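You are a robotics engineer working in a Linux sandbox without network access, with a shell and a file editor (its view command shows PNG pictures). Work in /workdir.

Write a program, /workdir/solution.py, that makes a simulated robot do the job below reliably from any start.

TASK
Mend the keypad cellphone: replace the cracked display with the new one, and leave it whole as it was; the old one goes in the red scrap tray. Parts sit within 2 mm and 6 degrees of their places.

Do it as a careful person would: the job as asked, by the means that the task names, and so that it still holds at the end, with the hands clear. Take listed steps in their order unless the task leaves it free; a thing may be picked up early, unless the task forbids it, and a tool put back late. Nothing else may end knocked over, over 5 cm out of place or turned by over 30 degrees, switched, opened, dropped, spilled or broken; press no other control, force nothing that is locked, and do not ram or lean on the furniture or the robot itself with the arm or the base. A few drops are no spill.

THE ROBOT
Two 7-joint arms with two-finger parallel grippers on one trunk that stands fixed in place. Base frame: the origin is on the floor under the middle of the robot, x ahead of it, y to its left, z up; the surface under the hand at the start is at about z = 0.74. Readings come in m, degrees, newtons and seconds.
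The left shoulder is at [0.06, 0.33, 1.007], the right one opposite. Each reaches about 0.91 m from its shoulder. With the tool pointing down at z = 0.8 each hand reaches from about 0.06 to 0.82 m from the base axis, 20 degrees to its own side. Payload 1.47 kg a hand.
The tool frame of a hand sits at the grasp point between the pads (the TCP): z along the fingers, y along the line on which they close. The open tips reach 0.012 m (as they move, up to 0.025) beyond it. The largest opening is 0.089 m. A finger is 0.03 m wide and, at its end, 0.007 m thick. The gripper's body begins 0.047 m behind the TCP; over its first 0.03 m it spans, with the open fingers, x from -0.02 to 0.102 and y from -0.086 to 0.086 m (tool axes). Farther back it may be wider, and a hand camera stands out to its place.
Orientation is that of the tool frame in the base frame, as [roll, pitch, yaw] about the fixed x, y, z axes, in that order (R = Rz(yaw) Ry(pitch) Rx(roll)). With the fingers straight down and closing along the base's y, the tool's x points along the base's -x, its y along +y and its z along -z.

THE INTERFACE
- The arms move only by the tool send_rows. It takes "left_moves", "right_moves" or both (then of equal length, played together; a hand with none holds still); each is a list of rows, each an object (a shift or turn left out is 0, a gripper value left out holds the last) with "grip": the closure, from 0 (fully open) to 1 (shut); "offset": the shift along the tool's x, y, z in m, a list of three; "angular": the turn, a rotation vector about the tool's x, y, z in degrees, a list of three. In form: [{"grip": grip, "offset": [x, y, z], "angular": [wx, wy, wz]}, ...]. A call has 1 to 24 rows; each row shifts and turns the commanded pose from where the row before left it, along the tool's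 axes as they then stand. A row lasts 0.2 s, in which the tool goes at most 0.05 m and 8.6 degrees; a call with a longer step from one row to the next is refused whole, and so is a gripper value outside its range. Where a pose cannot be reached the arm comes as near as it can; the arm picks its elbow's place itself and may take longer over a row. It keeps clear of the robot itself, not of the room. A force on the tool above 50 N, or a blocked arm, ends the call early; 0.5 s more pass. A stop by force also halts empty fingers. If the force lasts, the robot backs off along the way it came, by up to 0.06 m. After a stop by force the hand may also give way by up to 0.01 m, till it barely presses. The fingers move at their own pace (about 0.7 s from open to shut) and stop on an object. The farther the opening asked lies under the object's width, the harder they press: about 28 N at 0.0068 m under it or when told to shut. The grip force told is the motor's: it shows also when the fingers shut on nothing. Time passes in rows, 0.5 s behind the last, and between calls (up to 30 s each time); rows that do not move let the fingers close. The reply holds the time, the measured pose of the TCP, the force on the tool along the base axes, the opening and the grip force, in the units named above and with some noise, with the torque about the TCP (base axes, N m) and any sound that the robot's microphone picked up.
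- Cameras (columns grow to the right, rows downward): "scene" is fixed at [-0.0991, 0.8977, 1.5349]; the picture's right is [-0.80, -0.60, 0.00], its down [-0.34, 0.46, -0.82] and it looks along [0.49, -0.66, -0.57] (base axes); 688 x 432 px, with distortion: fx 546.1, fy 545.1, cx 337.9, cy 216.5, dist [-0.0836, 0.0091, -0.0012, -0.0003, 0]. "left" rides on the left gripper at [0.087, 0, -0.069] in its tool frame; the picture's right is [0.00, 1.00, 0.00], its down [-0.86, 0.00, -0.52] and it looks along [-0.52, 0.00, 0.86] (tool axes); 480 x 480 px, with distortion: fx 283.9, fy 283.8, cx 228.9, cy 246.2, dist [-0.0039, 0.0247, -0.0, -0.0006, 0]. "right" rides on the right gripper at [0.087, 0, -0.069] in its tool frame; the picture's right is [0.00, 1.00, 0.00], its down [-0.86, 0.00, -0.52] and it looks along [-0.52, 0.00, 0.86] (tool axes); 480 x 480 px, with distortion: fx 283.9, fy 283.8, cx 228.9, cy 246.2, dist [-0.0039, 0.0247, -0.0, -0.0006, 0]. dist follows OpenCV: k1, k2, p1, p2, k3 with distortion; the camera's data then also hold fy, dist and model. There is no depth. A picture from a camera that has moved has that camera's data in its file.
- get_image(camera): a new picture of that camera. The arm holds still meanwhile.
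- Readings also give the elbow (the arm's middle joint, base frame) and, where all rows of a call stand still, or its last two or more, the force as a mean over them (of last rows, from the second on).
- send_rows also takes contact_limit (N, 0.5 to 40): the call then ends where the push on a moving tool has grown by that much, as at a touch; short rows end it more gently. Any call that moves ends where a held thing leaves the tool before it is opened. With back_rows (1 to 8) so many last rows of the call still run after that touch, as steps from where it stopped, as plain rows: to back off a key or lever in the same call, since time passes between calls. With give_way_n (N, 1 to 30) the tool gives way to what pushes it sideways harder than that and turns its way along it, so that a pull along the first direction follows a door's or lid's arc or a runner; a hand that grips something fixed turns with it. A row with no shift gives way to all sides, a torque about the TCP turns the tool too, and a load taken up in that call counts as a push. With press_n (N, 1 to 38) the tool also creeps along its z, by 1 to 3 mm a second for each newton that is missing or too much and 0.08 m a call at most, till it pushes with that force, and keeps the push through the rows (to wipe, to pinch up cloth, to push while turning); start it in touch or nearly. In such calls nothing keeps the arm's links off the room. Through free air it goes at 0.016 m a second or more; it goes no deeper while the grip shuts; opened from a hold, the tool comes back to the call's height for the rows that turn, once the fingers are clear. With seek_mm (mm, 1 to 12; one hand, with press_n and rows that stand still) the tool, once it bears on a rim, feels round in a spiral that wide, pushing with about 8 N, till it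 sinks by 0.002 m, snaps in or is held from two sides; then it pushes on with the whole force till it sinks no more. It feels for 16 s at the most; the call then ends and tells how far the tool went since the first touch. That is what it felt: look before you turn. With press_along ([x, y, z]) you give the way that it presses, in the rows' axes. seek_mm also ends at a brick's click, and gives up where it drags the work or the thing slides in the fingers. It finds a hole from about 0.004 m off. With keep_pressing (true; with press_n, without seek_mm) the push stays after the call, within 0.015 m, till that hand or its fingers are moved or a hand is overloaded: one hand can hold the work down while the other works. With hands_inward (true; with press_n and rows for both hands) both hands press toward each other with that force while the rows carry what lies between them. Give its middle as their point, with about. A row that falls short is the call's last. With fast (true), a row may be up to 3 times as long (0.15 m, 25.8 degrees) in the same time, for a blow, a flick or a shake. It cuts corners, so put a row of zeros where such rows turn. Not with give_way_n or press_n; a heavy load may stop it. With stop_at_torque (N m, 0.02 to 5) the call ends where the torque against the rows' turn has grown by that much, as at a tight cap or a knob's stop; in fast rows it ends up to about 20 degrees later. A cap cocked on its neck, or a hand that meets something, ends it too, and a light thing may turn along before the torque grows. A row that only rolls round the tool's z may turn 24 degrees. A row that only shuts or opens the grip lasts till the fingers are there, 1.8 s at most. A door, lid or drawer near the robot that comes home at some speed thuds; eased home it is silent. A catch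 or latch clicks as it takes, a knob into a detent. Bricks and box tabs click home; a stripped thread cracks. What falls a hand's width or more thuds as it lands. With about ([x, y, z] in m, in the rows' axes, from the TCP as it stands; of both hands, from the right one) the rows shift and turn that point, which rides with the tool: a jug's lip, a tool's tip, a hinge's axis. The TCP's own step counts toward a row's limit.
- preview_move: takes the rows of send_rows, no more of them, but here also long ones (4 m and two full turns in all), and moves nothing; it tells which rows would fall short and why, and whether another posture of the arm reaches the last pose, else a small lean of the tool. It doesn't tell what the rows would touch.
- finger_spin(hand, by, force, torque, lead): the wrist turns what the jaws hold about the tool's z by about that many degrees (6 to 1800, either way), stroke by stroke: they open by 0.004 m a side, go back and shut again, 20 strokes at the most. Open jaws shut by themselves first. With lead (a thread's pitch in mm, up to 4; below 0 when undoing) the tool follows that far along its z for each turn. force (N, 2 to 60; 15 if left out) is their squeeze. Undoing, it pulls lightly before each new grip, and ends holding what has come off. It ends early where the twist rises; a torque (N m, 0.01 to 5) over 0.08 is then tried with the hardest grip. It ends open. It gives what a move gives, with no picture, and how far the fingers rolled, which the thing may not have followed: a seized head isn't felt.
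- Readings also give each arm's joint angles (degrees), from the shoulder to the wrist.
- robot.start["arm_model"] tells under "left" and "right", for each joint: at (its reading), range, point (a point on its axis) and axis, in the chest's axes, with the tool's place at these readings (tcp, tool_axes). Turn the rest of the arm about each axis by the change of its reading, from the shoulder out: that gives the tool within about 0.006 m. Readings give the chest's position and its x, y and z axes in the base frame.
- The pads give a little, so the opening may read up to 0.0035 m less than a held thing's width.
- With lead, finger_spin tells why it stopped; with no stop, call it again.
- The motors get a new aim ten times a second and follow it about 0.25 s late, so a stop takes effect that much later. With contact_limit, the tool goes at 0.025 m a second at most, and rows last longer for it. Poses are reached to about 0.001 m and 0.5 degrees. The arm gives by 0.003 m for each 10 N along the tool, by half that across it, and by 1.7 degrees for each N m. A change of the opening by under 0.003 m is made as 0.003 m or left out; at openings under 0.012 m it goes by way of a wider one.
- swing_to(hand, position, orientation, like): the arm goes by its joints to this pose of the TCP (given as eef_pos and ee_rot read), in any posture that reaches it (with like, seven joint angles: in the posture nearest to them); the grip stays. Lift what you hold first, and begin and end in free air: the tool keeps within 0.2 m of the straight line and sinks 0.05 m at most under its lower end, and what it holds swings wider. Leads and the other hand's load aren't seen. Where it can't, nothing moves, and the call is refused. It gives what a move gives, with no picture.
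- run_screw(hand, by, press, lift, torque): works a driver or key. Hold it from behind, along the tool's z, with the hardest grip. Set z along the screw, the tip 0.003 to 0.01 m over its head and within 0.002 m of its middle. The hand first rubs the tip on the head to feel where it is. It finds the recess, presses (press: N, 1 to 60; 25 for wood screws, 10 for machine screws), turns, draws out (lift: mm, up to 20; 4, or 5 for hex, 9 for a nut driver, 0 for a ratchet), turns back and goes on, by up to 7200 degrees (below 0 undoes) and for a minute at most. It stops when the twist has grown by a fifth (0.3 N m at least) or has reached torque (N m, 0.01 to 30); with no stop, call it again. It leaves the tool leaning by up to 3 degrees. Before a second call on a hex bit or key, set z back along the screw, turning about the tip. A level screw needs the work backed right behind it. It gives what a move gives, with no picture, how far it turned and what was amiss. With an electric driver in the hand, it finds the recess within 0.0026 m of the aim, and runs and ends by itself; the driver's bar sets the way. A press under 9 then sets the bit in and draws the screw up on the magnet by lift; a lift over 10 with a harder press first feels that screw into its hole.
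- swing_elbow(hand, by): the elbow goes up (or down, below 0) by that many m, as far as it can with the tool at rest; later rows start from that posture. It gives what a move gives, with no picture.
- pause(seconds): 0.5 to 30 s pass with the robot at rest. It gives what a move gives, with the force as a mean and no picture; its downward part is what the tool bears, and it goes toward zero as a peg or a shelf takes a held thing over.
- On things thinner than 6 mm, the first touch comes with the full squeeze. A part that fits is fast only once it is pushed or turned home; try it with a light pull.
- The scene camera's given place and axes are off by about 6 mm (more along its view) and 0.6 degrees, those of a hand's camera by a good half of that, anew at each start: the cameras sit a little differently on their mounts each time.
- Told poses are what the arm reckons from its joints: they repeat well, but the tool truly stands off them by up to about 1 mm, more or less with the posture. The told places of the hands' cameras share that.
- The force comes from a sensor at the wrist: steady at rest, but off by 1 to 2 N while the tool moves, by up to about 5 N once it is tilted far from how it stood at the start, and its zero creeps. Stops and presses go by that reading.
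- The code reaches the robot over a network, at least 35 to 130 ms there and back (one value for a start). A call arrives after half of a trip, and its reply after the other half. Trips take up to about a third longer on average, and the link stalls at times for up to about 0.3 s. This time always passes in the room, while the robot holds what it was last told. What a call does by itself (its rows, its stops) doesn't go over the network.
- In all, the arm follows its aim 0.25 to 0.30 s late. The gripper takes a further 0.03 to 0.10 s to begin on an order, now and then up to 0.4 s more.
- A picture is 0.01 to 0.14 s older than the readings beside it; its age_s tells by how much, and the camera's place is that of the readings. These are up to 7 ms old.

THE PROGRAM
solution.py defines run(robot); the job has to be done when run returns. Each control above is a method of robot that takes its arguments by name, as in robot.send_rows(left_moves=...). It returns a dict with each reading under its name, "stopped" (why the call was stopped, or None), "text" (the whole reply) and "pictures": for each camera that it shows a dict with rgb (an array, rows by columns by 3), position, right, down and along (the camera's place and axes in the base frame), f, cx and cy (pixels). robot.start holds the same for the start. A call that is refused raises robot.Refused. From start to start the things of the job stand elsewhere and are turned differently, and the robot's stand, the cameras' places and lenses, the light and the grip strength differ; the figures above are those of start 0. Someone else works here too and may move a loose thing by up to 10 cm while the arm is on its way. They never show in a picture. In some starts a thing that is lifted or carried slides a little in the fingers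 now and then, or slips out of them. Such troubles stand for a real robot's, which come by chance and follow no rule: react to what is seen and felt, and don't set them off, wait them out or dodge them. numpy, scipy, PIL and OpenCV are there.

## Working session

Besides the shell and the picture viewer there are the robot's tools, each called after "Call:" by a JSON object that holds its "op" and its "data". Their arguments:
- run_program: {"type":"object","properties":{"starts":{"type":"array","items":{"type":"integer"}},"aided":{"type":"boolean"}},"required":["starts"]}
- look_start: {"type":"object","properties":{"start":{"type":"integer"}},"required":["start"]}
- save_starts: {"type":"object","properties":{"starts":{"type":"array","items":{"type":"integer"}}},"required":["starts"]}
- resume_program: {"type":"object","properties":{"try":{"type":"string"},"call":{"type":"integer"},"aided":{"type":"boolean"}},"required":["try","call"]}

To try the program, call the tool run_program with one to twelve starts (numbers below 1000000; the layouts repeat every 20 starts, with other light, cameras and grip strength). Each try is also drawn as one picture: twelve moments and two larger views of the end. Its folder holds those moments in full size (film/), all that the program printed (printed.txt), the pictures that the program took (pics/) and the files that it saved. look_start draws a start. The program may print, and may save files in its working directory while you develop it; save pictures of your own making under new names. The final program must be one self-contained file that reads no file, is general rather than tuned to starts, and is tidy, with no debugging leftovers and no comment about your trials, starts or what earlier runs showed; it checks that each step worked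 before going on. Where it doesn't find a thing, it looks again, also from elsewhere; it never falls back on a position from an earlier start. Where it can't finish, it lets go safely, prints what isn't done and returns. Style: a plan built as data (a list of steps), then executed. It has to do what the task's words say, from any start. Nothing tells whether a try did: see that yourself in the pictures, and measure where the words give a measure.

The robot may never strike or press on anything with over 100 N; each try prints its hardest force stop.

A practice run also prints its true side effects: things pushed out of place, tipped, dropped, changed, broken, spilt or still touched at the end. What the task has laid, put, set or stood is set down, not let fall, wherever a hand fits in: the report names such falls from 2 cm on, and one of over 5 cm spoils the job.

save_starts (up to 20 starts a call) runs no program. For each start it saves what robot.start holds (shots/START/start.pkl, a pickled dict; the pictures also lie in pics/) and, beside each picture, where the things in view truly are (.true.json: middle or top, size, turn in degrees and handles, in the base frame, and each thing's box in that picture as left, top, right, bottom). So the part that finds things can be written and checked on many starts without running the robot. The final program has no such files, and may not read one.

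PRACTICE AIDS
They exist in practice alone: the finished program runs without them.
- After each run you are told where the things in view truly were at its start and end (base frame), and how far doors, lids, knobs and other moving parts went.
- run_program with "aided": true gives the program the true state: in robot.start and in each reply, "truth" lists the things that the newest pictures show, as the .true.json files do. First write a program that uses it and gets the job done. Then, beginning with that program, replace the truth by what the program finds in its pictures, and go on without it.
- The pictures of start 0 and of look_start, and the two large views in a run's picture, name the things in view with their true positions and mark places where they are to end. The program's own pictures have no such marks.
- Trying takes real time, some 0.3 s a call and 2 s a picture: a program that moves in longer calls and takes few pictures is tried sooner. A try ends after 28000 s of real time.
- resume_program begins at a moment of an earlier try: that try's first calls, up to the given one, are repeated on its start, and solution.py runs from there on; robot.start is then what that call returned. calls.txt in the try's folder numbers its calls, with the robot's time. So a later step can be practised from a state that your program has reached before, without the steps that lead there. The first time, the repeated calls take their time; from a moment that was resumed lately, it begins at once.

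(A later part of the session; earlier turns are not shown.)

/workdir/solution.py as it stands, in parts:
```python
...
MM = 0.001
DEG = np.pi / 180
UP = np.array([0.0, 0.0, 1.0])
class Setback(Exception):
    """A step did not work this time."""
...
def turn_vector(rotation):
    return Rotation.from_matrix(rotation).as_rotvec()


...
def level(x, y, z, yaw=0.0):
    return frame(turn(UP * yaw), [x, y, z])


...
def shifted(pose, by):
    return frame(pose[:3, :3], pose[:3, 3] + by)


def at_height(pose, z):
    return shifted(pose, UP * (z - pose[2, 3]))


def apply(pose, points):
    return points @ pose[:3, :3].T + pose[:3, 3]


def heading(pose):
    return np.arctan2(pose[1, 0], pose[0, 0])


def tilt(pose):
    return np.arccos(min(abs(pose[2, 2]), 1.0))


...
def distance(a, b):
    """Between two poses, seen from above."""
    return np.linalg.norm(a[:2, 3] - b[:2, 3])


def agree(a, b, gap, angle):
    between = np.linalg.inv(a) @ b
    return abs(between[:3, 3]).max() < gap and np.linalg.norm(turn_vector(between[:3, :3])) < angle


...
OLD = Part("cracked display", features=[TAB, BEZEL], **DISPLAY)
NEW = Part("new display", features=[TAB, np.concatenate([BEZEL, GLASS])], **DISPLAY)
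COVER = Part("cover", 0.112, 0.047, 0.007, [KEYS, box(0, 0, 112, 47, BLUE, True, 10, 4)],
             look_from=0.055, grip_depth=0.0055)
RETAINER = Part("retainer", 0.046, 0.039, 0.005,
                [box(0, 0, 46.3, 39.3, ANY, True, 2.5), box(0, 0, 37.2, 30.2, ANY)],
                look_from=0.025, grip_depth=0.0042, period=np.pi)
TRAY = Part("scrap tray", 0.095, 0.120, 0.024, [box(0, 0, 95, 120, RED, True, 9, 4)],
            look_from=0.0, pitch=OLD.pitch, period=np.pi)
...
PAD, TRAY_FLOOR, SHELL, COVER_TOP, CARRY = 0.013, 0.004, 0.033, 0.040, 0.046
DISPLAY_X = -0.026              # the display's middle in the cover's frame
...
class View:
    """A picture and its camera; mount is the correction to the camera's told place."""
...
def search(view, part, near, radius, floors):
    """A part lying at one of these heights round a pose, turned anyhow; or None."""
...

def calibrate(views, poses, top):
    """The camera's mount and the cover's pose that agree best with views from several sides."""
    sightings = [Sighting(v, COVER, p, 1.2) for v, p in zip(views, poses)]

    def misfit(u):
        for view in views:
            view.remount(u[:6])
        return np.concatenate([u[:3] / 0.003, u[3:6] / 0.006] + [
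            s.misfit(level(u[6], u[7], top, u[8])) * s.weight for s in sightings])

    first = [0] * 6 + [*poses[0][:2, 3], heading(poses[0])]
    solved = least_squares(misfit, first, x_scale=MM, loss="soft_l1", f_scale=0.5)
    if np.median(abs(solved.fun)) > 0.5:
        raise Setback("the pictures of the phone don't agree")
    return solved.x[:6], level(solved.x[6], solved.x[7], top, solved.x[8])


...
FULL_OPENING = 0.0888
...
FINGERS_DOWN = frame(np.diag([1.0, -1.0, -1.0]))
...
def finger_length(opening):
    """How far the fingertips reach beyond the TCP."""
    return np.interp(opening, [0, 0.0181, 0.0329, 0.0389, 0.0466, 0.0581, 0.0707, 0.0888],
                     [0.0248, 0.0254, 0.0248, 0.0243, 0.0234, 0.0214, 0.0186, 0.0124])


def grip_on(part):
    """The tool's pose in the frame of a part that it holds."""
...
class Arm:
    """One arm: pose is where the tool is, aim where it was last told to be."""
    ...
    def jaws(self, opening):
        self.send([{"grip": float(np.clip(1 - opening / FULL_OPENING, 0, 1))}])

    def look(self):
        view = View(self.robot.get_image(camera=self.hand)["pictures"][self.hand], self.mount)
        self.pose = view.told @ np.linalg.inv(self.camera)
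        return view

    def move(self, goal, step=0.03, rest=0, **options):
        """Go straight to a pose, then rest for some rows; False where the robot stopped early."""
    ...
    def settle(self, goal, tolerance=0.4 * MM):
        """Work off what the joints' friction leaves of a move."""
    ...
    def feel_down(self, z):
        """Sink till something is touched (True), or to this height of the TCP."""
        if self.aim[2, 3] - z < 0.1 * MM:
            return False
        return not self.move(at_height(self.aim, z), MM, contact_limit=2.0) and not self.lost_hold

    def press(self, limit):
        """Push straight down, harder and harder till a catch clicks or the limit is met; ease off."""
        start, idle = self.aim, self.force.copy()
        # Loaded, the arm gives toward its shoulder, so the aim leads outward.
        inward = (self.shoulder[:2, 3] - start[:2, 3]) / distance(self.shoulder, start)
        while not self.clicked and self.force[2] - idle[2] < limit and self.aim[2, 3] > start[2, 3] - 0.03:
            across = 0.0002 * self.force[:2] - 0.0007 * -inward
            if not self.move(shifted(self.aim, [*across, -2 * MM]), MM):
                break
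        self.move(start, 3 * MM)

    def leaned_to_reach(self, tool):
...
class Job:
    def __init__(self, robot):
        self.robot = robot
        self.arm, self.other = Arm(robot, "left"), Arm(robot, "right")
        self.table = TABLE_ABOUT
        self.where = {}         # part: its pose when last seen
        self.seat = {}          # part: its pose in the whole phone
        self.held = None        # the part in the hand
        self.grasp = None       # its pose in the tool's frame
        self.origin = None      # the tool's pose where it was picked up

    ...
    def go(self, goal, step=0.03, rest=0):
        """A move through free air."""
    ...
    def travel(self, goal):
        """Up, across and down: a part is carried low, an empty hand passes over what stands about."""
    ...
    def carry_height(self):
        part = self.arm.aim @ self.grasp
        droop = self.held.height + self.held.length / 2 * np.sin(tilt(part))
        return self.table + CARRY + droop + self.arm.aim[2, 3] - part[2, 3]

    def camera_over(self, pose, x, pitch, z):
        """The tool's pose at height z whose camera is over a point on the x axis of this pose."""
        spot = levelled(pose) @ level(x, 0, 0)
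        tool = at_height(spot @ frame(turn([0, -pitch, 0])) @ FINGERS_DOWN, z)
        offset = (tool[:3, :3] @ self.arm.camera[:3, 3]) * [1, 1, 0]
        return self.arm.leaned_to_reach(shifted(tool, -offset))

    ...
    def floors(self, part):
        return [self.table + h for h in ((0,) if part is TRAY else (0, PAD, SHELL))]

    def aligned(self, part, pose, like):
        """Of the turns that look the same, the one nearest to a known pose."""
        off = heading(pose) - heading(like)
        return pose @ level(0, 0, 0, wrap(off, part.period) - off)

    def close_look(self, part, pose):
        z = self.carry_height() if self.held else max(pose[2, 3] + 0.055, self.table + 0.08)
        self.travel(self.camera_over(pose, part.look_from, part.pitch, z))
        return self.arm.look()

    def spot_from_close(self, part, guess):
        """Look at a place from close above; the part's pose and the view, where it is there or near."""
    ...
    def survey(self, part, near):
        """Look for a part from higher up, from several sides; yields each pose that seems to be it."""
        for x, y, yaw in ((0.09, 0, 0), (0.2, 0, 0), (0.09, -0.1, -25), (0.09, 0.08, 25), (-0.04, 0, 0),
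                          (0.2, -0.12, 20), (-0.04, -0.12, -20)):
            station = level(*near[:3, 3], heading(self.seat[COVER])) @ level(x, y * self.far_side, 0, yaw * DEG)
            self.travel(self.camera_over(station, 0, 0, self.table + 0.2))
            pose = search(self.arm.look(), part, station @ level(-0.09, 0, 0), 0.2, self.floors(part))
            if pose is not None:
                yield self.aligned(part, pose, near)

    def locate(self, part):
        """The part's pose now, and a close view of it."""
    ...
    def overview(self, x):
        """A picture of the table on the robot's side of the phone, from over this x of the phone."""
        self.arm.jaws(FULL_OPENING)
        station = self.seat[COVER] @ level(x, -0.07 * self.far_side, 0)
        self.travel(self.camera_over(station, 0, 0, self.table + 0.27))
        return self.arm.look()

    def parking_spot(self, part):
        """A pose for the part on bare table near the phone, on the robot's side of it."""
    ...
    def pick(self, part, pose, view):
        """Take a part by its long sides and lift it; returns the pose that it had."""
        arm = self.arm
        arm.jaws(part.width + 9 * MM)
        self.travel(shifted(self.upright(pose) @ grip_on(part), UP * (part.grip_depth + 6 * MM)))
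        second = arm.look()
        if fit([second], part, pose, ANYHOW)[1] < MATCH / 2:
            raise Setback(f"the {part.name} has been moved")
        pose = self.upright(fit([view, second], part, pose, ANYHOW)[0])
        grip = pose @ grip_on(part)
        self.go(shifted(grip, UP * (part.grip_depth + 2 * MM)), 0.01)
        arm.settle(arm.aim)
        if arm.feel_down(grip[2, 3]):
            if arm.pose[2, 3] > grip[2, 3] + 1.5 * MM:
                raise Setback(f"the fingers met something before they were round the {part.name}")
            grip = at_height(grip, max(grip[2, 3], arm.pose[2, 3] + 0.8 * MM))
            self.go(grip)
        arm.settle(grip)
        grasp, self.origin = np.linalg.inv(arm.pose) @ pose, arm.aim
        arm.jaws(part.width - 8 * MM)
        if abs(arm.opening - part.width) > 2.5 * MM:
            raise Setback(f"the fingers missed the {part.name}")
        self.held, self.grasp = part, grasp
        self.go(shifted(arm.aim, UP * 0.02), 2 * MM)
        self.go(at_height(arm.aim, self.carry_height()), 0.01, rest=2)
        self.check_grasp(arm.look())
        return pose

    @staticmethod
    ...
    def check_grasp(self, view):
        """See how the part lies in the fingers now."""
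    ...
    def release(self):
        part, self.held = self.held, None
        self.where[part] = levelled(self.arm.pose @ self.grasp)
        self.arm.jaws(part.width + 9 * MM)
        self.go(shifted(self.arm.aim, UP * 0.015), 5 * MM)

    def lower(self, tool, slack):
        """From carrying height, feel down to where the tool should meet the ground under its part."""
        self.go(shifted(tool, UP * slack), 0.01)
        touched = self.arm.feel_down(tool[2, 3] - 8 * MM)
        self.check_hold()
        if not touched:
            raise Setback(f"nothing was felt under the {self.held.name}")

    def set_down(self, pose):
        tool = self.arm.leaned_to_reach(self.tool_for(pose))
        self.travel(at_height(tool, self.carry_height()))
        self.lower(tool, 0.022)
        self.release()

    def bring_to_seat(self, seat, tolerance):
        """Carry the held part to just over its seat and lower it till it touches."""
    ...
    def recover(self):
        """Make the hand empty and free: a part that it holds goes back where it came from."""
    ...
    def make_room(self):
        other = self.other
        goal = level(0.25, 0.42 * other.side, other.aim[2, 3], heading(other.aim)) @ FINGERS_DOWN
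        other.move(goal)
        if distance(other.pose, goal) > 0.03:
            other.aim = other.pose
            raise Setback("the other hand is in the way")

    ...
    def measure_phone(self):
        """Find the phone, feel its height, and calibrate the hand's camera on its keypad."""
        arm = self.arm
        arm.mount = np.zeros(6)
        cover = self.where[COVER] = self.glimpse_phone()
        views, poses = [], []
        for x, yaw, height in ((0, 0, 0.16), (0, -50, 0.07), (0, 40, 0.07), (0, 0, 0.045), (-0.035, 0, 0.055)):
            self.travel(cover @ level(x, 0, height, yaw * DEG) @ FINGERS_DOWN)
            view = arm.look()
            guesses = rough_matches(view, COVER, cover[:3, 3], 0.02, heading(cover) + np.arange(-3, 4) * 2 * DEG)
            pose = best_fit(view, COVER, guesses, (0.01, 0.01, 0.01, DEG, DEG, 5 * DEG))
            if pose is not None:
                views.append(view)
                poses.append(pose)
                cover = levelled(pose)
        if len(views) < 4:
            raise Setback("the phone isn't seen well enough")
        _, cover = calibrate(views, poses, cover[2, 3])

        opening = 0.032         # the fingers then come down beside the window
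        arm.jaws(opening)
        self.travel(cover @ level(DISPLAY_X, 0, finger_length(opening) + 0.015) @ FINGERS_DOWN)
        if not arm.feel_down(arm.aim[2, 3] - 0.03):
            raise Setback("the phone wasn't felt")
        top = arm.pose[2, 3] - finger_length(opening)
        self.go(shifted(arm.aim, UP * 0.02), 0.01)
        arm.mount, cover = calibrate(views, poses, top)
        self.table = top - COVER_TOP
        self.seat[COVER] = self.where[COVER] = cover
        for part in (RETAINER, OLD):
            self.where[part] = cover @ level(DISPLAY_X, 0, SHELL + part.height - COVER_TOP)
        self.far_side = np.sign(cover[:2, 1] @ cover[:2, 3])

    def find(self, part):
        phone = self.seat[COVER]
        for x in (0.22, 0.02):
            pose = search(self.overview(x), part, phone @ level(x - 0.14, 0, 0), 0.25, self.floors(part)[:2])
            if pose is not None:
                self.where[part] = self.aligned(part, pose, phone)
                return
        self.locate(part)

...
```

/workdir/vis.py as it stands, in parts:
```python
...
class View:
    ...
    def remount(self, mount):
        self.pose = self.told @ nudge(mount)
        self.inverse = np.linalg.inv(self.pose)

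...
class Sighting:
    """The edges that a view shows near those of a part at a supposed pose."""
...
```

```bash
cd /workdir && python3 - <<'EOF'
s=open('solution.py').read()
s=s[:s.index("    def find(self, part):")]
s+='''    def take_stock(self, *parts):
        """See that these are there before the phone is taken apart."""
        for x in (0.22, 0.02):
            view = self.overview(x)
            for part in (p for p in parts if p not in self.where):
                pose = search(view, part, self.phone @ level(x - 0.14, 0, 0), 0.25, self.floors(part)[:2])
                if pose is not None:
                    self.where[part] = self.aligned(part, pose, self.phone)
        for part in (p for p in parts if p not in self.where):
            self.locate(part)

    def on_phone(self, pose):
        return pose[2, 3] > self.table + SHELL - 5 * MM and distance(pose, self.phone) < 0.09

    def take_off(self, part):
        """Pull a part off the phone and lay it on the table."""
        spot = self.parking_spot(part)
        pose, view = self.locate(part)
        if self.on_phone(pose):
            self.pick(part, pose, view)
            self.set_down(spot)
            if self.on_phone(self.locate(part)[0]):
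                raise Setback(f"the {part.name} is still on the phone")

    def in_tray(self, part):
        tray, pose = self.locate(TRAY)[0], self.locate(part)[0]
        x, y, z = apply(np.linalg.inv(tray), pose[:3, 3])
        return abs(x) < TRAY.length / 2 - 0.015 and abs(y) < TRAY.width / 2 - 0.015 and z < -0.008

    def scrap(self, part):
        pose, view = self.locate(part)
        if not self.on_phone(pose):
            if self.in_tray(part):
                return
            pose, view = self.locate(part)
        self.pick(part, pose, view)
        self.grab_tray_later = True
        tray, view = self.locate(TRAY)
        self.check_grasp(view)
        self.set_down(at_height(tray, self.table + TRAY_FLOOR + part.height))
        if not self.in_tray(part):
            raise Setback(f"the {part.name} isn't in the tray")

    def between_ribs(self, pose):
        seat = self.seat[OLD]
        return self.on_phone(pose) and agree(at_height(pose, seat[2, 3]), seat, 0.9 * MM, 1.4 * DEG)

    def lay_in(self, part):
        """Lay a display between the ribs of the phone."""
        pose, view = self.locate(part)
        if self.between_ribs(pose):
            return
        self.pick(part, pose, view)
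        tool = self.bring_to_seat(self.seat[OLD], 0.25 * MM)
        if self.arm.pose[2, 3] > tool[2, 3] + 0.5 * MM:
            self.arm.feel_down(tool[2, 3] - MM)
        self.release()
        if not self.between_ribs(self.locate(part)[0]):
            raise Setback(f"the {part.name} doesn't lie between the ribs")

    def snap_on(self, part):
        """Put a part on its seat and press it home: first in the grip, if need be then from above."""
        arm, seat = self.arm, self.seat[part]
        self.pick(part, *self.locate(part))
        arm.clicked = False
        self.bring_to_seat(seat, 0.4 * MM)
        arm.press(17)
        self.release()
        pose = self.locate(part)[0]
        if not arm.clicked and agree(pose, seat, 3 * MM, 5 * DEG):
            opening = 0.023
            arm.jaws(opening)
            self.travel(seat @ level(0, 0, finger_length(opening) + 5 * MM) @ FINGERS_DOWN)
            arm.settle(arm.aim)
            arm.feel_down(arm.aim[2, 3] - 0.01)
            arm.press(40)
            self.go(shifted(arm.aim, UP * 0.015), 5 * MM)
            pose = self.locate(part)[0]
        if not arm.clicked and part is RETAINER:
            self.take_off(RETAINER)
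            self.lay_in(NEW)
        if not arm.clicked or not agree(pose, seat, 1.8 * MM, 3 * DEG):
            raise Setback(f"the {part.name} hasn't snapped home")

    def withdraw(self):
        self.go(at_height(self.arm.aim, max(self.arm.aim[2, 3], self.table + 0.2)))
        self.arm.jaws(FULL_OPENING)


PLAN = [
    ("move the other hand aside", Job.make_room, ()),
    ("measure the phone", Job.measure_phone, ()),
    ("find the new display and the scrap tray", Job.take_stock, (NEW, TRAY)),
    ("take off the cover", Job.take_off, (COVER,)),
    ("take off the retainer", Job.take_off, (RETAINER,)),
    ("put the cracked display in the scrap tray", Job.scrap, (OLD,)),
    ("lay in the new display", Job.lay_in, (NEW,)),
    ("snap on the retainer", Job.snap_on, (RETAINER,)),
    ("snap on the cover", Job.snap_on, (COVER,)),
    ("take the hand away", Job.withdraw, ()),
]
ATTEMPTS = 7


def run(robot):
    job = Job(robot)
    for number, (name, action, arguments) in enumerate(PLAN):
        for _ in range(ATTEMPTS):
            try:
                action(job, *arguments)
                break
            except (Setback, robot.Refused) as trouble:
                print(f"{name}: {trouble}")
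                job.recover()
        else:
            print("Not done: " + "; ".join(step[0] for step in PLAN[number:]))
            return
    print("The phone is mended.")
'''
s=s.replace("        self.grab_tray_later = True\n","")
s=s.replace('''        self.seat[COVER] = self.where[COVER] = cover
        for part in (RETAINER, OLD):
            self.where[part] = cover @ level(DISPLAY_X, 0, SHELL + part.height - COVER_TOP)
''','''        self.phone = cover
        for part, x in ((COVER, 0), (RETAINER, DISPLAY_X), (OLD, DISPLAY_X)):
            self.seat[part] = self.where[part] = cover @ level(x, 0, SHELL + part.height - COVER_TOP)
        self.untouched = set(self.seat)
''')
s=s.replace("self.seat[COVER]","self.phone")
s=s.replace('''        self.where = {}         # part: its pose when last seen
''','''        self.phone = None       # the cover's pose on the whole phone
        self.far_side = 1       # the sign of the phone's y that points away from the robot
        self.untouched = set()  # the parts that still sit as they did
        self.where = {}         # part: its pose when last seen
''')
s=s.replace('''        grip = pose @ grip_on(part)
''','''        if part in self.untouched and agree(pose, self.seat[part], 1.5 * MM, 1.5 * DEG):
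            self.seat[part] = pose
        self.untouched.discard(part)
        grip = pose @ grip_on(part)
''')
s=s.replace('''and lift it; returns the pose that it had."""
        arm = self.arm
        arm.jaws(part.width + 9 * MM)
''','''and lift it."""
        arm = self.arm
''')
s=s.replace('''        self.check_grasp(arm.look())
        return pose
''','''        self.check_grasp(arm.look())
''')
s=s.replace('''        z = self.carry_height() if self.held else max(pose[2, 3] + 0.055, self.table + 0.08)
        self.travel(self.camera_over(pose, part.look_from, part.pitch, z))
''','''        z = self.carry_height() if self.held else max(pose[2, 3] + 0.055, self.table + 0.08)
        self.travel(self.camera_over(pose, part.look_from, part.pitch, z))
        if not self.held:
            self.arm.jaws(part.width + 9 * MM)
''')
s=s.replace('''        if not touched:
            raise Setback(f"nothing was felt under the {self.held.name}")
''','''        if not touched or self.arm.pose[2, 3] > tool[2, 3] + 0.015:
            raise Setback(f"the ground under the {self.held.name} isn't where it should be")
''')
s=s.replace("level(0.25, 0.42 * other.side","level(0.25, 0.55 * other.side")
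s=s.replace('''        self.move(start, 3 * MM)
''','''        self.move(at_height(start, self.pose[2, 3]), 3 * MM)
''')
s=s.replace('''        inward = (self.shoulder[:2, 3] - start[:2, 3]) / distance(self.shoulder, start)
''','''        inward = (self.shoulder[:2, 3] - start[:2, 3]) / distance(self.shoulder, start)
''').replace("0.0002 * self.force[:2] - 0.0007 * -inward","0.0002 * self.force[:2] + 0.0007 * inward").replace("# Loaded, the arm gives toward its shoulder, so the aim leads outward.","# Under load the hand tends away from its shoulder, so the aim leads toward it.")
open('main.py','w').write(s)
EOF
cat > devhook.py <<'EOF'


# ======== development hooks (not part of the final program)
import pickle, time as _time, traceback
np.set_printoptions(precision=2,suppress=True,linewidth=200)
LOG=open('log.txt','w'); _J={}
def log(*a):
    LOG.write(' '.join(str(x) for x in a)+'\n'); LOG.flush()
_print=print
def print(*a):
    log('PRINT',*a); _print(*a)
def rel(A,B):
    D=np.linalg.inv(A)@B; return np.concatenate([D[:3,3]*1000,turn_vector(D[:3,:3])/DEG])
def ps(T): return None if T is None else '%s y%.2f t%.1f'%(T[:3,3]*1000,heading(T)/DEG,tilt(T)/DEG)
def _wrap(cls,name,after):
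    f=getattr(cls,name)
    def g(self,*a,**k):
        r=f(self,*a,**k); after(self,r,*a,**k); return r
    setattr(cls,name,g)
def _note(self,r,reply):
    _J['n']=_J.get('n',-2)+1; _J['t']=reply.get('time')
    ex=[l[:110] for l in reply.get('text','').split('\n') if l and not l.startswith(('left','right','chest','time','stops so')) and 'as much as' not in l]
    if ex and _J['n']>0: log('    [%d] t%s'%(_J['n'],_J['t']),ex,'w',self.opening,'F',self.force)
_wrap(Arm,'note',_note)
def _look(self):
    g=self.robot.get_image(camera=self.hand); p=g['pictures'][self.hand]; _J['n']+=1
    view=View(p,self.mount); self.pose=view.told@np.linalg.inv(self.camera)
    d=dict(p); d['mount']=self.mount; d['truth']=g.get('truth'); d['pose']=self.pose; d['w']=self.opening
    pickle.dump(d,open('v%03d.pkl'%_J['n'],'wb')); view.n=_J['n']
    return view
Arm.look=_look
_fit=fit; _last=[]
def fit(views,part,guess,spread,*a):
    r=_fit(views,part,guess,spread,*a); _last.append(r[1])
    if len(views)==2: log('   two-view',part.name,ps(r[0]),'q%.2f'%r[1],'d',rel(guess,r[0]))
    return r
_bf=best_fit
def best_fit(view,part,guesses,spread):
    _last.clear(); r=_bf(view,part,guesses,spread); log('   see v%s'%getattr(view,'n','-'),part.name,ps(r),np.array(sorted(_last)[::-1][:4]),
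        ('seat '+str(rel(_J['job'].seat.get(part,_J['job'].seat.get(OLD)),r))) if r is not None and part is not TRAY and _J['job'].seat and _J['job'].on_phone(r) else ''); return r
_cg=Job.check_grasp
def _check_grasp(self,view):
    g=self.grasp; _last.clear()
    try: _cg(self,view)
    finally: log('   grasp v%s'%view.n,rel(g,self.grasp),'q slid %.2f held %.2f'%(max(_last[:-1]),_last[-1]),'w',self.arm.opening)
Job.check_grasp=_check_grasp
_wrap(Arm,'feel_down',lambda s,r,z:log('   feel',r,'z %.1f to %.1f'%(s.pose[2,3]*1000,z*1000),s.force))
_wrap(Job,'bring_to_seat',lambda s,r,seat,tol:log('   at seat',rel(seat,s.arm.pose@s.grasp),s.arm.force))
_wrap(Job,'measure_phone',lambda s,r:log('   phone',ps(s.phone),'mount',s.arm.mount[:3]*1000,s.arm.mount[3:]/DEG))
_wrap(Job,'parking_spot',lambda s,r,p:log('   spot',rel(s.phone,r)[:2]))
_mv=Arm.move; _pr=Arm.press
def _press(self,limit):
    fs=[]
    def mv(*a,**k):
        r=_mv(self,*a,**k); fs.append('%.0f/%.0f/%.0f@%.1f'%(*self.force,self.pose[2,3]*1000%100)); return r
    self.move=mv; _pr(self,limit); del self.move; log('   press',limit,self.clicked,' '.join(fs[-5:]),'w',self.opening)
Arm.press=_press
_jw=Arm.jaws
def _jaws(self,o):
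    j=_J.get('job'); _jw(self,o)
    if self.opening>o+0.003 and o<0.08: log('   gripped',self.opening,ps(self.pose),self.force)
Arm.jaws=_jaws
_wrap(Job,'__init__',lambda s,r,robot:_J.update(job=s))
def _step(name,action):
    def g(job,*a):
        log('STEP',name,'call',_J['n'],'t',_J['t'],'cpu %.0f'%_time.process_time()); action(job,*a)
    return g
PLAN=[(n,_step(n,a),x) for n,a,x in PLAN]
EOF
cat > mk.sh <<'EOF'
#!/bin/bash
cat main.py devhook.py > solution.py
EOF
./mk.sh; python3 -c "import main"
```

```text
(no output)
```

Call:
{"op": "run_program", "data": {"starts": [0], "aided": true}}

```text
start 0: the program ran to its end; ended at 809 s after 679 calls; force stops 1, the hardest at 50 N; side effects: none; picture: runs/018_start0/film.png
truly, at the start (base frame, m): new display middle [0.343, 0.19, 0.755], turned -85.0 degrees; steel display retainer middle [0.458, 0.043, 0.775], turned -90.0 degrees; blue keypad cover middle [0.458, 0.017, 0.777], turned -90.0 degrees; cracked display middle [0.458, 0.043, 0.775], turned -90.0 degrees; red scrap tray top [0.463, -0.151, 0.744], turned -90.0 degrees; red scrap tray middle [0.463, -0.151, 0.752], turned -90.0 degrees; small parts board middle [0.415, 0.196, 0.746], turned -85.0 degrees; screen spray bottle middle [0.473, 0.33, 0.797], turned -90.0 degrees; teal spray cap middle [0.328, 0.332, 0.758], turned 90.0 degrees; black spray nozzle middle [0.393, 0.335, 0.748], turned 90.0 degrees; keypad cellphone leaflet middle [0.696, 0.097, 0.873], turned -89.0 degrees
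truly, at the end (base frame, m): new display middle [0.46, 0.038, 0.776], turned -90.0 degrees; steel display retainer middle [0.335, -0.114, 0.742], turned -88.0 degrees; blue keypad cover middle [0.356, -0.008, 0.744], turned -90.0 degrees; cracked display middle [0.462, -0.151, 0.746], turned -90.0 degrees; red scrap tray top [0.463, -0.151, 0.744], turned -90.0 degrees; small parts board middle [0.415, 0.196, 0.746], turned -85.0 degrees; keypad cellphone leaflet middle [0.696, 0.097, 0.873], turned -89.0 degrees; screen spray bottle middle [0.473, 0.33, 0.797], turned -90.0 degrees; black spray nozzle middle [0.393, 0.335, 0.748], turned 90.0 degrees; red scrap tray middle [0.463, -0.151, 0.752], turned -90.0 degrees; teal spray cap middle [0.328, 0.332, 0.758], turned 90.0 degrees
snap on the retainer: the fingers met something before they were round the retainer
snap on the retainer: the retainer hasn't snapped home
snap on the retainer: the fingers met something before they were round the retainer
snap on the retainer: the ground under the retainer isn't where it should be
snap on the retainer: the fingers missed the retainer
snap on the retainer: the fingers met something before they were round the retainer
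snap on the retainer: the new display doesn't lie between the ribs
Not done: snap on the retainer; snap on the cover; take the hand away
```

```bash
cd /workdir && cat $(ls -d runs/* | tail -1)/log.txt | head -150
```

```text
STEP move the other hand aside call 0 t 0.0 cpu 1
STEP measure the phone call 1 t 3.8 cpu 1
   see v- cover [452.47  12.93 778.94] y-89.72 t0.8 [0.97 0.79 0.67] 
   see v4 cover [460.33  10.99 779.58] y-90.13 t0.2 [1.   0.79 0.79] 
   see v7 cover [455.24  11.25 779.68] y-89.94 t0.7 [1.   0.7  0.54] 
   see v9 cover [463.06  14.04 779.35] y-90.34 t0.5 [1.   0.7  0.56] 
   see v12 cover [460.25  11.4  779.6 ] y-90.17 t0.3 [1.   0.79 0.79] 
   see v15 cover [460.16  11.1  779.54] y-90.15 t0.3 [1.  0.7 0.7] 
   feel True z 804.5 to 789.4 [ 0.  -0.3  0.3]
STEP find the new display and the scrap tray call 20 t 34.5 cpu 4
   see v24 new display None [0.39 0.23 0.2  0.15] 
   see v24 scrap tray [ 460.21 -145.23  763.71] y-90.00 t0.0 [1.   0.68 0.64] 
   see v27 new display [340.53 199.14 751.3 ] y-85.26 t2.8 [0.97 0.97 0.5  0.5 ] 
STEP take off the cover call 27 t 46.6 cpu 10
   spot [  20. -104.]
   see v34 cover None [0.24] 
   see v34 cover [455.69  21.58 779.28] y-90.09 t0.3 [1.   0.7  0.7  0.27] seat [-5.27 -2.1  -0.38 -0.08  0.32 -0.13]
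   two-view cover [455.7   21.57 779.72] y-90.09 t0.3 q1.00 d [ 0.    0.01  0.44 -0.19 -0.26 -0.  ]
   feel False z 797.6 to 797.6 [ 0.1 -0.1  0. ]
   gripped 0.0474 [457.7  22.  798.2] y-90.30 t0.5 [ 4.1 -0.1  0.1]
    [43] t70.9 ['heard: pop'] w 0.0474 F [0. 0. 0.]
   grasp v45 [-0.33 -2.02 -1.19 -0.15  0.33 -0.06] q slid 0.88 held 0.40 w 0.0474
   feel True z 765.7 to 757.7 [ 0.1 -0.1  0.3]
   see v55 cover [353.46  -3.33 745.87] y-90.29 t0.7 [1.] 
STEP take off the retainer call 55 t 87.7 cpu 13
   spot [ 124. -122.]
   see v63 retainer None [0.52] 
   see v63 retainer [455.54  47.86 776.17] y-89.98 t0.7 [0.78 0.54 0.5  0.47] seat [-5.55 -2.23 -1.49 -0.48  0.45 -0.01]
   two-view retainer [455.64  47.89 777.34] y-89.99 t0.6 q0.78 d [-0.04  0.09  1.17  0.21  0.04 -0.01]
   feel False z 797.4 to 797.4 [-0.2 -0.1  0. ]
    [71] t107.0 ['heard: pop'] w 0.0389 F [ 4.2 -0.2  0.1]
   gripped 0.0389 [457.6  48.5 798.1] y-89.80 t0.4 [ 4.2 -0.2  0.1]
   grasp v74 [-4.49 -0.53 -8.09 -0.06 -1.79 -0.16] q slid 0.75 held 0.43 w 0.0389
   feel True z 765.6 to 764.7 [-0.3 -0.1  0.2]
   see v85 retainer [ 335.06 -107.89  742.64] y-89.68 t1.4 [0.72] 
STEP put the cracked display in the scrap tray call 85 t 130.1 cpu 14
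   see v90 cracked display None [0.1] 
   see v90 cracked display [455.61  47.4  775.45] y-90.18 t0.8 [1.   0.68 0.56 0.53] seat [-5.09 -2.17 -1.21 -0.43  0.64 -0.21]
   two-view cracked display [455.38  47.48 776.1 ] y-90.18 t0.5 q0.94 d [-0.08 -0.24  0.64  0.57 -1.15 -0.  ]
   feel False z 800.8 to 800.1 [0.  0.2 0.1]
   gripped 0.0329 [457.3  45.6 801.3] y-90.60 t13.9 [3.1 0.5 0.8]
   grasp v106 [-0.78 -2.06 -3.37 -0.05  1.95  0.02] q slid 0.77 held 0.56 w 0.0329
   see v109 scrap tray [ 460.59 -146.3   761.51] y-90.06 t0.0 [1.] 
   grasp v109 [ 0.   -0.04 -0.    0.   -0.    0.02] q slid 0.86 held 0.82 w 0.0329
   feel True z 772.5 to 766.9 [0.  0.2 0.5]
   see v119 scrap tray [ 460.55 -146.21  761.59] y-90.08 t0.0 [1.] 
   see v122 cracked display [ 459.54 -146.19  746.43] y-90.15 t0.9 [1.] 
STEP lay in the new display call 122 t 175.2 cpu 15
   see v127 new display None [0.] 
   see v127 new display [340.41 193.94 755.31] y-85.22 t0.6 [1.   1.   0.64 0.47] 
   two-view new display [340.44 193.94 755.8 ] y-85.23 t0.5 q1.00 d [ 0.01  0.03  0.49 -0.32  1.05 -0.02]
   feel False z 780.0 to 779.8 [0.1 0.3 0.1]
   gripped 0.0333 [340.4 192.5 780.1] y-84.90 t13.7 [0.  0.4 0.3]
   grasp v139 [ 0.75 -2.1   0.01  0.    0.    1.35] q slid 0.77 held 0.73 w 0.0333
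   grasp v141 [ 0.01 -0.07  0.01  0.   -0.01  0.33] q slid 0.73 held 0.75 w 0.0333
   grasp v143 [ 0.01 -0.01  0.01  0.   -0.01  0.04] q slid 0.73 held 0.76 w 0.0333
   feel True z 801.6 to 796.8 [0.2 0.3 0.8]
   at seat [ 0.21  0.14  0.75  0.3  -0.02  0.22] [0.2 0.3 0.8]
   feel True z 801.6 to 799.8 [0.1 0.2 0.6]
   see v153 new display [457.54  42.37 776.95] y-89.90 t0.8 [0.96] seat [-0.06 -0.24  0.29 -0.25 -0.73  0.06]
STEP snap on the retainer call 153 t 211.5 cpu 17
   see v158 retainer [ 334.91 -108.21  742.64] y-89.68 t1.2 [0.75] 
   two-view retainer [ 334.93 -108.25  742.21] y-89.34 t5.7 q0.69 d [ 0.05  0.02 -0.43  0.89 -6.49  0.3 ]
   feel True z 764.7 to 762.2 [ 0.2  0.2 -0.1]
PRINT snap on the retainer: the fingers met something before they were round the retainer
STEP snap on the retainer call 166 t 226.9 cpu 17
   see v170 retainer [ 334.89 -107.89  743.13] y-89.77 t2.2 [0.72] 
   two-view retainer [ 335.01 -107.91  743.41] y-89.87 t1.8 q0.63 d [ 0.02  0.12  0.28  2.68  0.63 -0.09]
   feel False z 763.9 to 763.5 [ 0.4  0.  -0.3]
   gripped 0.0389 [ 335.3 -107.9  764.3] y-89.90 t0.2 [0.6 1.1 2.6]
   grasp v181 [ 7.19 -1.26  3.43 -0.03 -2.03 -0.  ] q slid 0.65 held 0.43 w 0.0389
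   grasp v184 [-3.59 -0.88 -4.27  0.15  3.16 -0.1 ] q slid 1.00 held 0.68 w 0.0389
   grasp v186 [-0.01  0.01 -0.01  0.   -0.03 -0.03] q slid 0.98 held 0.98 w 0.0389
   feel True z 799.3 to 794.5 [ 0.6 -0.2  0.3]
   at seat [ 0.32 -0.01  0.75  0.33 -0.09  0.17] [ 0.6 -0.2  0.3]
   press 17 False 0/1/7@99.3 0/0/11@99.2 -1/0/14@98.9 -2/0/18@98.5 0/-0/3@98.5 w 0.0389
   see v202 retainer [457.81  41.55 777.23] y-89.60 t2.5 [0.91] seat [ 0.76  0.03 -0.43 -1.94  1.5   0.38]
   feel True z 804.1 to 797.9 [ 0.5 -0.3 -0.1]
    [225] t295.2 ['stopped in row 9 (left hand): the held thing left the tool; the commanded pose is now the measured one'] w 0.0233 F [ 0.3 -0.4  0.2]
   press 40 False -0/0/31@3.0 -0/0/34@3.0 -0/2/38@3.0 -1/1/41@2.9 0/-0/0@4.4 w 0.0233
   see v230 retainer [459.19  41.02 776.33] y-89.07 t4.0 [0.87] seat [ 1.29  1.41 -1.33  1.86  3.5   0.83]
   spot [ 124. -122.]
   see v238 retainer [459.09  40.88 777.18] y-88.69 t0.6 [0.88] seat [ 1.43  1.31 -0.48 -0.34  0.51  1.27]
   two-view retainer [459.26  40.99 778.68] y-88.63 t0.5 q0.67 d [-0.12  0.16  1.5   0.39  0.01  0.06]
   feel False z 798.5 to 798.8 [ 0.3 -0.6 -0.2]
   gripped 0.0389 [459.3  40.9 798.5] y-88.60 t0.3 [ 0.2 -0.6 -0.2]
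   grasp v253 [-3.19 -1.18 -5.57 -0.12 -2.38 -0.3 ] q slid 0.75 held 0.46 w 0.0389
   feel True z 765.6 to 761.9 [-0.1 -0.5  0.6]
   see v264 retainer [ 334.87 -105.57  742.75] y-89.67 t0.2 [0.74] 
   see v269 new display [456.14  42.28 776.48] y-88.17 t1.9 [0.99] seat [ 0.03 -1.63 -0.18 -0.58 -1.85  1.78]
   two-view new display [455.96  42.29 776.66] y-88.12 t1.8 q0.96 d [-0.01 -0.18  0.17  0.01  0.1   0.05]
   feel False z 800.5 to 800.6 [0.4 0.  0.1]
   gripped 0.0333 [457.9  40.3 801.8] y-88.10 t13.9 [ 2.9 -0.3  1.3]
   grasp v279 [-0.51 -2.29 -1.75  0.04 -1.64 -0.43] q slid 0.66 held 0.53 w 0.0333
   grasp v282 [ 0.02 -0.16  0.    0.   -0.05  0.06] q slid 0.65 held 0.65 w 0.0333
   grasp v284 [ 0.01 -0.01  0.01  0.   -0.03 -0.  ] q slid 0.66 held 0.65 w 0.0333
   feel True z 801.9 to 798.2 [0.1 0.  0.2]
   at seat [ 0.6  -0.3  -0.18 -0.06 -0.02 -0.15] [0.3 0.2 0.1]
   see v304 new display [457.77  41.42 776.84] y-90.40 t0.4 [0.99] seat [ 0.89 -0.    0.17  0.37 -0.07 -0.44]
PRINT snap on the retainer: the retainer hasn't snapped home
STEP snap on the retainer call 305 t 384.7 cpu 19
   see v310 retainer [ 334.92 -105.68  742.66] y-89.60 t1.1 [0.72] 
   two-view retainer [ 334.88 -105.65  743.5 ] y-89.61 t4.2 q0.70 d [-0.05 -0.04  0.84  4.53 -0.82  0.01]
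   feel True z 765.6 to 763.5 [ 0.6 -0.5  0.3]
PRINT snap on the retainer: the fingers met something before they were round the retainer
STEP snap on the retainer call 318 t 399.9 cpu 19
   see v322 retainer [ 335.07 -105.66  742.96] y-89.57 t1.1 [0.76] 
   two-view retainer [ 335.09 -105.68  743.61] y-89.63 t1.6 q0.77 d [ 0.01  0.01  0.65  0.46  0.69 -0.05]
   feel True z 763.5 to 763.7 [ 0.5 -0.7  0.1]
   gripped 0.0389 [ 335.6 -105.9  764.5] y-89.80 t0.1 [ 0.4 -0.8  0.1]
   grasp v339 [-0.22 -2.08 -0.03  0.    0.   -0.17] q slid 0.63 held 0.68 w 0.0389
   grasp v341 [ 3.8  -0.04 -0.13 -0.    0.84 -0.14] q slid 1.00 held 0.74 w 0.0389
   grasp v343 [-0.04  0.03  0.02 -0.    0.01  0.04] q slid 0.98 held 0.98 w 0.0389
   feel True z 799.0 to 794.6 [ 0.1 -0.7  0.2]
   at seat [ 0.45  0.2   0.27  0.2  -0.25 -0.13] [ 1.  -0.4  0. ]
   press 17 False -2/-0/8@98.8 -1/0/11@98.7 -1/0/14@98.5 -1/-0/18@98.4 0/0/3@98.5 w 0.0389
   see v366 retainer [458.12  41.4  777.17] y-89.86 t1.8 [0.88] seat [ 0.91  0.34 -0.49 -1.41  1.14  0.11]
   feel True z 804.5 to 797.9 [ 0.5 -0.6 -0.1]
    [385] t475.0 ['stopped in row 8 (left hand): the held thing left the tool; the commanded pose is now the measured one'] w 0.0233 F [ 0.5 -1.   0.4]
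   press 40 False 0/0/30@3.0 -1/0/33@2.9 -1/2/37@2.9 -2/2/41@2.8 0/-1/0@4.2 w 0.0233
   see v390 retainer [458.87  40.74 777.13] y-90.04 t0.3 [0.74] seat [ 1.57  1.09 -0.53  0.27  0.09 -0.07]
   spot [ 124. -122.]
   see v398 retainer [458.66  40.44 777.68] y-89.85 t1.6 [0.85] seat [ 1.87  0.88  0.02 -1.04  1.18  0.12]
   two-view retainer [458.79  40.38 778.61] y-89.99 t0.4 q0.77 d [ 0.04  0.12  0.93  0.95 -0.81 -0.15]
   feel False z 798.3 to 798.7 [ 0.4 -0.5  0.1]
   gripped 0.0389 [459.2  40.6 799.4] y-90.10 t0.0 [ 0.4 -0.6  0.2]
   grasp v419 [-16.86   0.51 -12.14   0.01   1.23   0.02] q slid 0.56 held 0.38 w 0.0389
   feel False z 769.9 to 769.9 [ 0.3 -0.4  0.4]
PRINT snap on the retainer: the ground under the retainer isn't where it should be
   feel True z 802.8 to 783.7 [ 0.6 -0.6  0.7]
STEP snap on the retainer call 429 t 536.2 cpu 20
   see v433 retainer None [0.38] 
   see v433 retainer [456.05  40.56 777.41] y-91.05 t1.4 [0.73 0.59 0.57 0.51] seat [ 1.74 -1.73 -0.25 -1.09  0.95 -1.08]
   see v437 retainer [456.24  40.96 777.53] y-90.91 t2.0 [0.91] seat [ 1.35 -1.54 -0.14 -1.01  1.67 -0.94]
   two-view retainer [456.16  40.95 778.2 ] y-91.10 t0.6 q0.92 d [-0.   -0.09  0.68  0.94 -1.02 -0.19]
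   feel False z 798.8 to 798.3 [ 0.2 -0.5  0.2]
   gripped 0.0389 [456.5  41.1 798.9] y-91.50 t0.1 [ 0.5 -0.4  0.3]
   grasp v455 [-0.78 -1.85 -1.18 -0.09  1.85 -0.07] q slid 0.78 held 0.67 w 0.0389
   grasp v458 [-0.03 -0.03  0.    0.    0.04 -0.09] q slid 0.90 held 0.90 w 0.0389
   grasp v460 [ 0.03 -0.02  0.01  0.01 -0.02 -0.09] q slid 0.95 held 0.90 w 0.0389
   feel True z 798.7 to 795.0 [ 0.6 -0.3  0.6]
   at seat [-0.34 -0.37 -0.14  0.02 -0.13  0.32] [ 0.3 -0.1  0.6]
   press 17 False 0/0/10@98.6 -1/0/14@98.5 -1/0/17@98.3 -0/1/20@98.2 -0/0/3@98.2 w 0.0389
   see v480 retainer [457.13  41.65 777.01] y-90.42 t1.4 [0.68] seat [ 0.65 -0.65 -0.66  1.   -1.03 -0.45]
   feel True z 804.1 to 797.9 [ 0.3 -0.6  0.1]
    [500] t612.6 ['stopped in row 9 (left hand): the held thing left the tool; the commanded pose is now the measured one'] w 0.0229 F [ 0.1 -0.9  1.9]
   press 40 False 0/2/31@2.7 -1/1/36@2.6 -1/2/39@2.5 -1/2/42@2.5 0/-1/2@4.1 w 0.0229
   see v505 retainer [457.74  40.67 774.17] y-92.06 t12.8 [0.65] seat [ 1.64 -0.04 -3.5   8.78  9.34 -2.81]
   spot [ 122. -122.]
   see v513 retainer [457.55  40.57 773.76] y-92.15 t15.5 [0.65] seat [ 1.74 -0.23 -3.9   9.54 12.22 -3.19]
```

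```bash
cd /workdir && python3 - <<'EOF'
s=open('main.py').read()
s=s.replace('''def calibrate(views, poses, top):
    """The camera's mount and the cover's pose that agree best with views from several sides."""
    sightings = [Sighting(v, COVER, p, 1.2) for v, p in zip(views, poses)]

    def misfit(u):
        for view in views:
            view.remount(u[:6])
        return np.concatenate([u[:3] / 0.003, u[3:6] / 0.006] + [
            s.misfit(level(u[6], u[7], top, u[8])) * s.weight for s in sightings])

    first = [0] * 6 + [*poses[0][:2, 3], heading(poses[0])]
''','''def calibrate(sightings, cover):
    """The camera's mount and the cover's pose, at its given height, that fit all sightings of it."""
    top = cover[2, 3]

    def misfit(u):
        for sighting in sightings:
            sighting.view.remount(u[:6])
        return np.concatenate([u[:3] / 0.003, u[3:6] / 0.006] + [
            s.misfit(level(u[6], u[7], top, u[8])) * s.weight for s in sightings])

    first = [0] * 6 + [*cover[:2, 3], heading(cover)]
''')
s=s.replace("        views, poses = [], []\n","        sightings = []\n")
s=s.replace('''                views.append(view)
                poses.append(pose)
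''','''                sightings.append(Sighting(view, COVER, pose, 1.2))
''')
s=s.replace("if len(views) < 4:","if len(sightings) < 4:").replace("calibrate(views, poses, cover[2, 3])","calibrate(sightings, cover)").replace("calibrate(views, poses, top)","calibrate(sightings, at_height(cover, top))")
open('main.py','w').write(s)
s=open('devhook.py').read()
s=s.replace("_wrap(Job,'measure_phone',lambda s,r:log('   phone',ps(s.phone),'mount',s.arm.mount[:3]*1000,s.arm.mount[3:]/DEG))","""_cal=calibrate
def calibrate(*a):
    m,c=_cal(*a); log('   phone',ps(c),'mount',m[:3]*1000,m[3:]/DEG); return m,c""")
open('devhook.py','w').write(s)
EOF
./mk.sh
```

```text
(no output)
```

Call:
{"op": "run_program", "data": {"starts": [0], "aided": true}}

```text
start 0: the program ran to its end; ended at 525 s after 460 calls; force stops 0; side effects: none; picture: runs/019_start0/film.png
truly, at the start (base frame, m): new display middle [0.343, 0.19, 0.755], turned -85.0 degrees; steel display retainer middle [0.458, 0.043, 0.775], turned -90.0 degrees; blue keypad cover middle [0.458, 0.017, 0.777], turned -90.0 degrees; cracked display middle [0.458, 0.043, 0.775], turned -90.0 degrees; red scrap tray top [0.463, -0.151, 0.744], turned -90.0 degrees; red scrap tray middle [0.463, -0.151, 0.752], turned -90.0 degrees; small parts board middle [0.415, 0.196, 0.746], turned -85.0 degrees; screen spray bottle middle [0.473, 0.33, 0.797], turned -90.0 degrees; teal spray cap middle [0.328, 0.332, 0.758], turned 90.0 degrees; black spray nozzle middle [0.393, 0.335, 0.748], turned 90.0 degrees; keypad cellphone leaflet middle [0.696, 0.097, 0.873], turned -89.0 degrees
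truly, at the end (base frame, m): new display middle [0.458, 0.043, 0.775], turned -90.0 degrees; steel display retainer middle [0.458, 0.043, 0.775], turned -91.0 degrees; blue keypad cover middle [0.458, 0.017, 0.777], turned -90.0 degrees; cracked display middle [0.464, -0.152, 0.746], turned -90.0 degrees; red scrap tray top [0.463, -0.151, 0.744], turned -90.0 degrees; small parts board middle [0.415, 0.196, 0.746], turned -85.0 degrees; keypad cellphone leaflet middle [0.696, 0.097, 0.873], turned -89.0 degrees; red scrap tray middle [0.463, -0.151, 0.752], turned -90.0 degrees; screen spray bottle middle [0.473, 0.33, 0.797], turned -90.0 degrees; black spray nozzle middle [0.393, 0.335, 0.748], turned 90.0 degrees; teal spray cap middle [0.328, 0.332, 0.758], turned 90.0 degrees
lay in the new display: the new display doesn't lie between the ribs
snap on the retainer: the fingers missed the retainer
snap on the retainer: the retainer hasn't snapped home
snap on the retainer: the fingers missed the retainer
snap on the retainer: the fingers missed the retainer
snap on the retainer: the fingers missed the retainer
The phone is mended.
```

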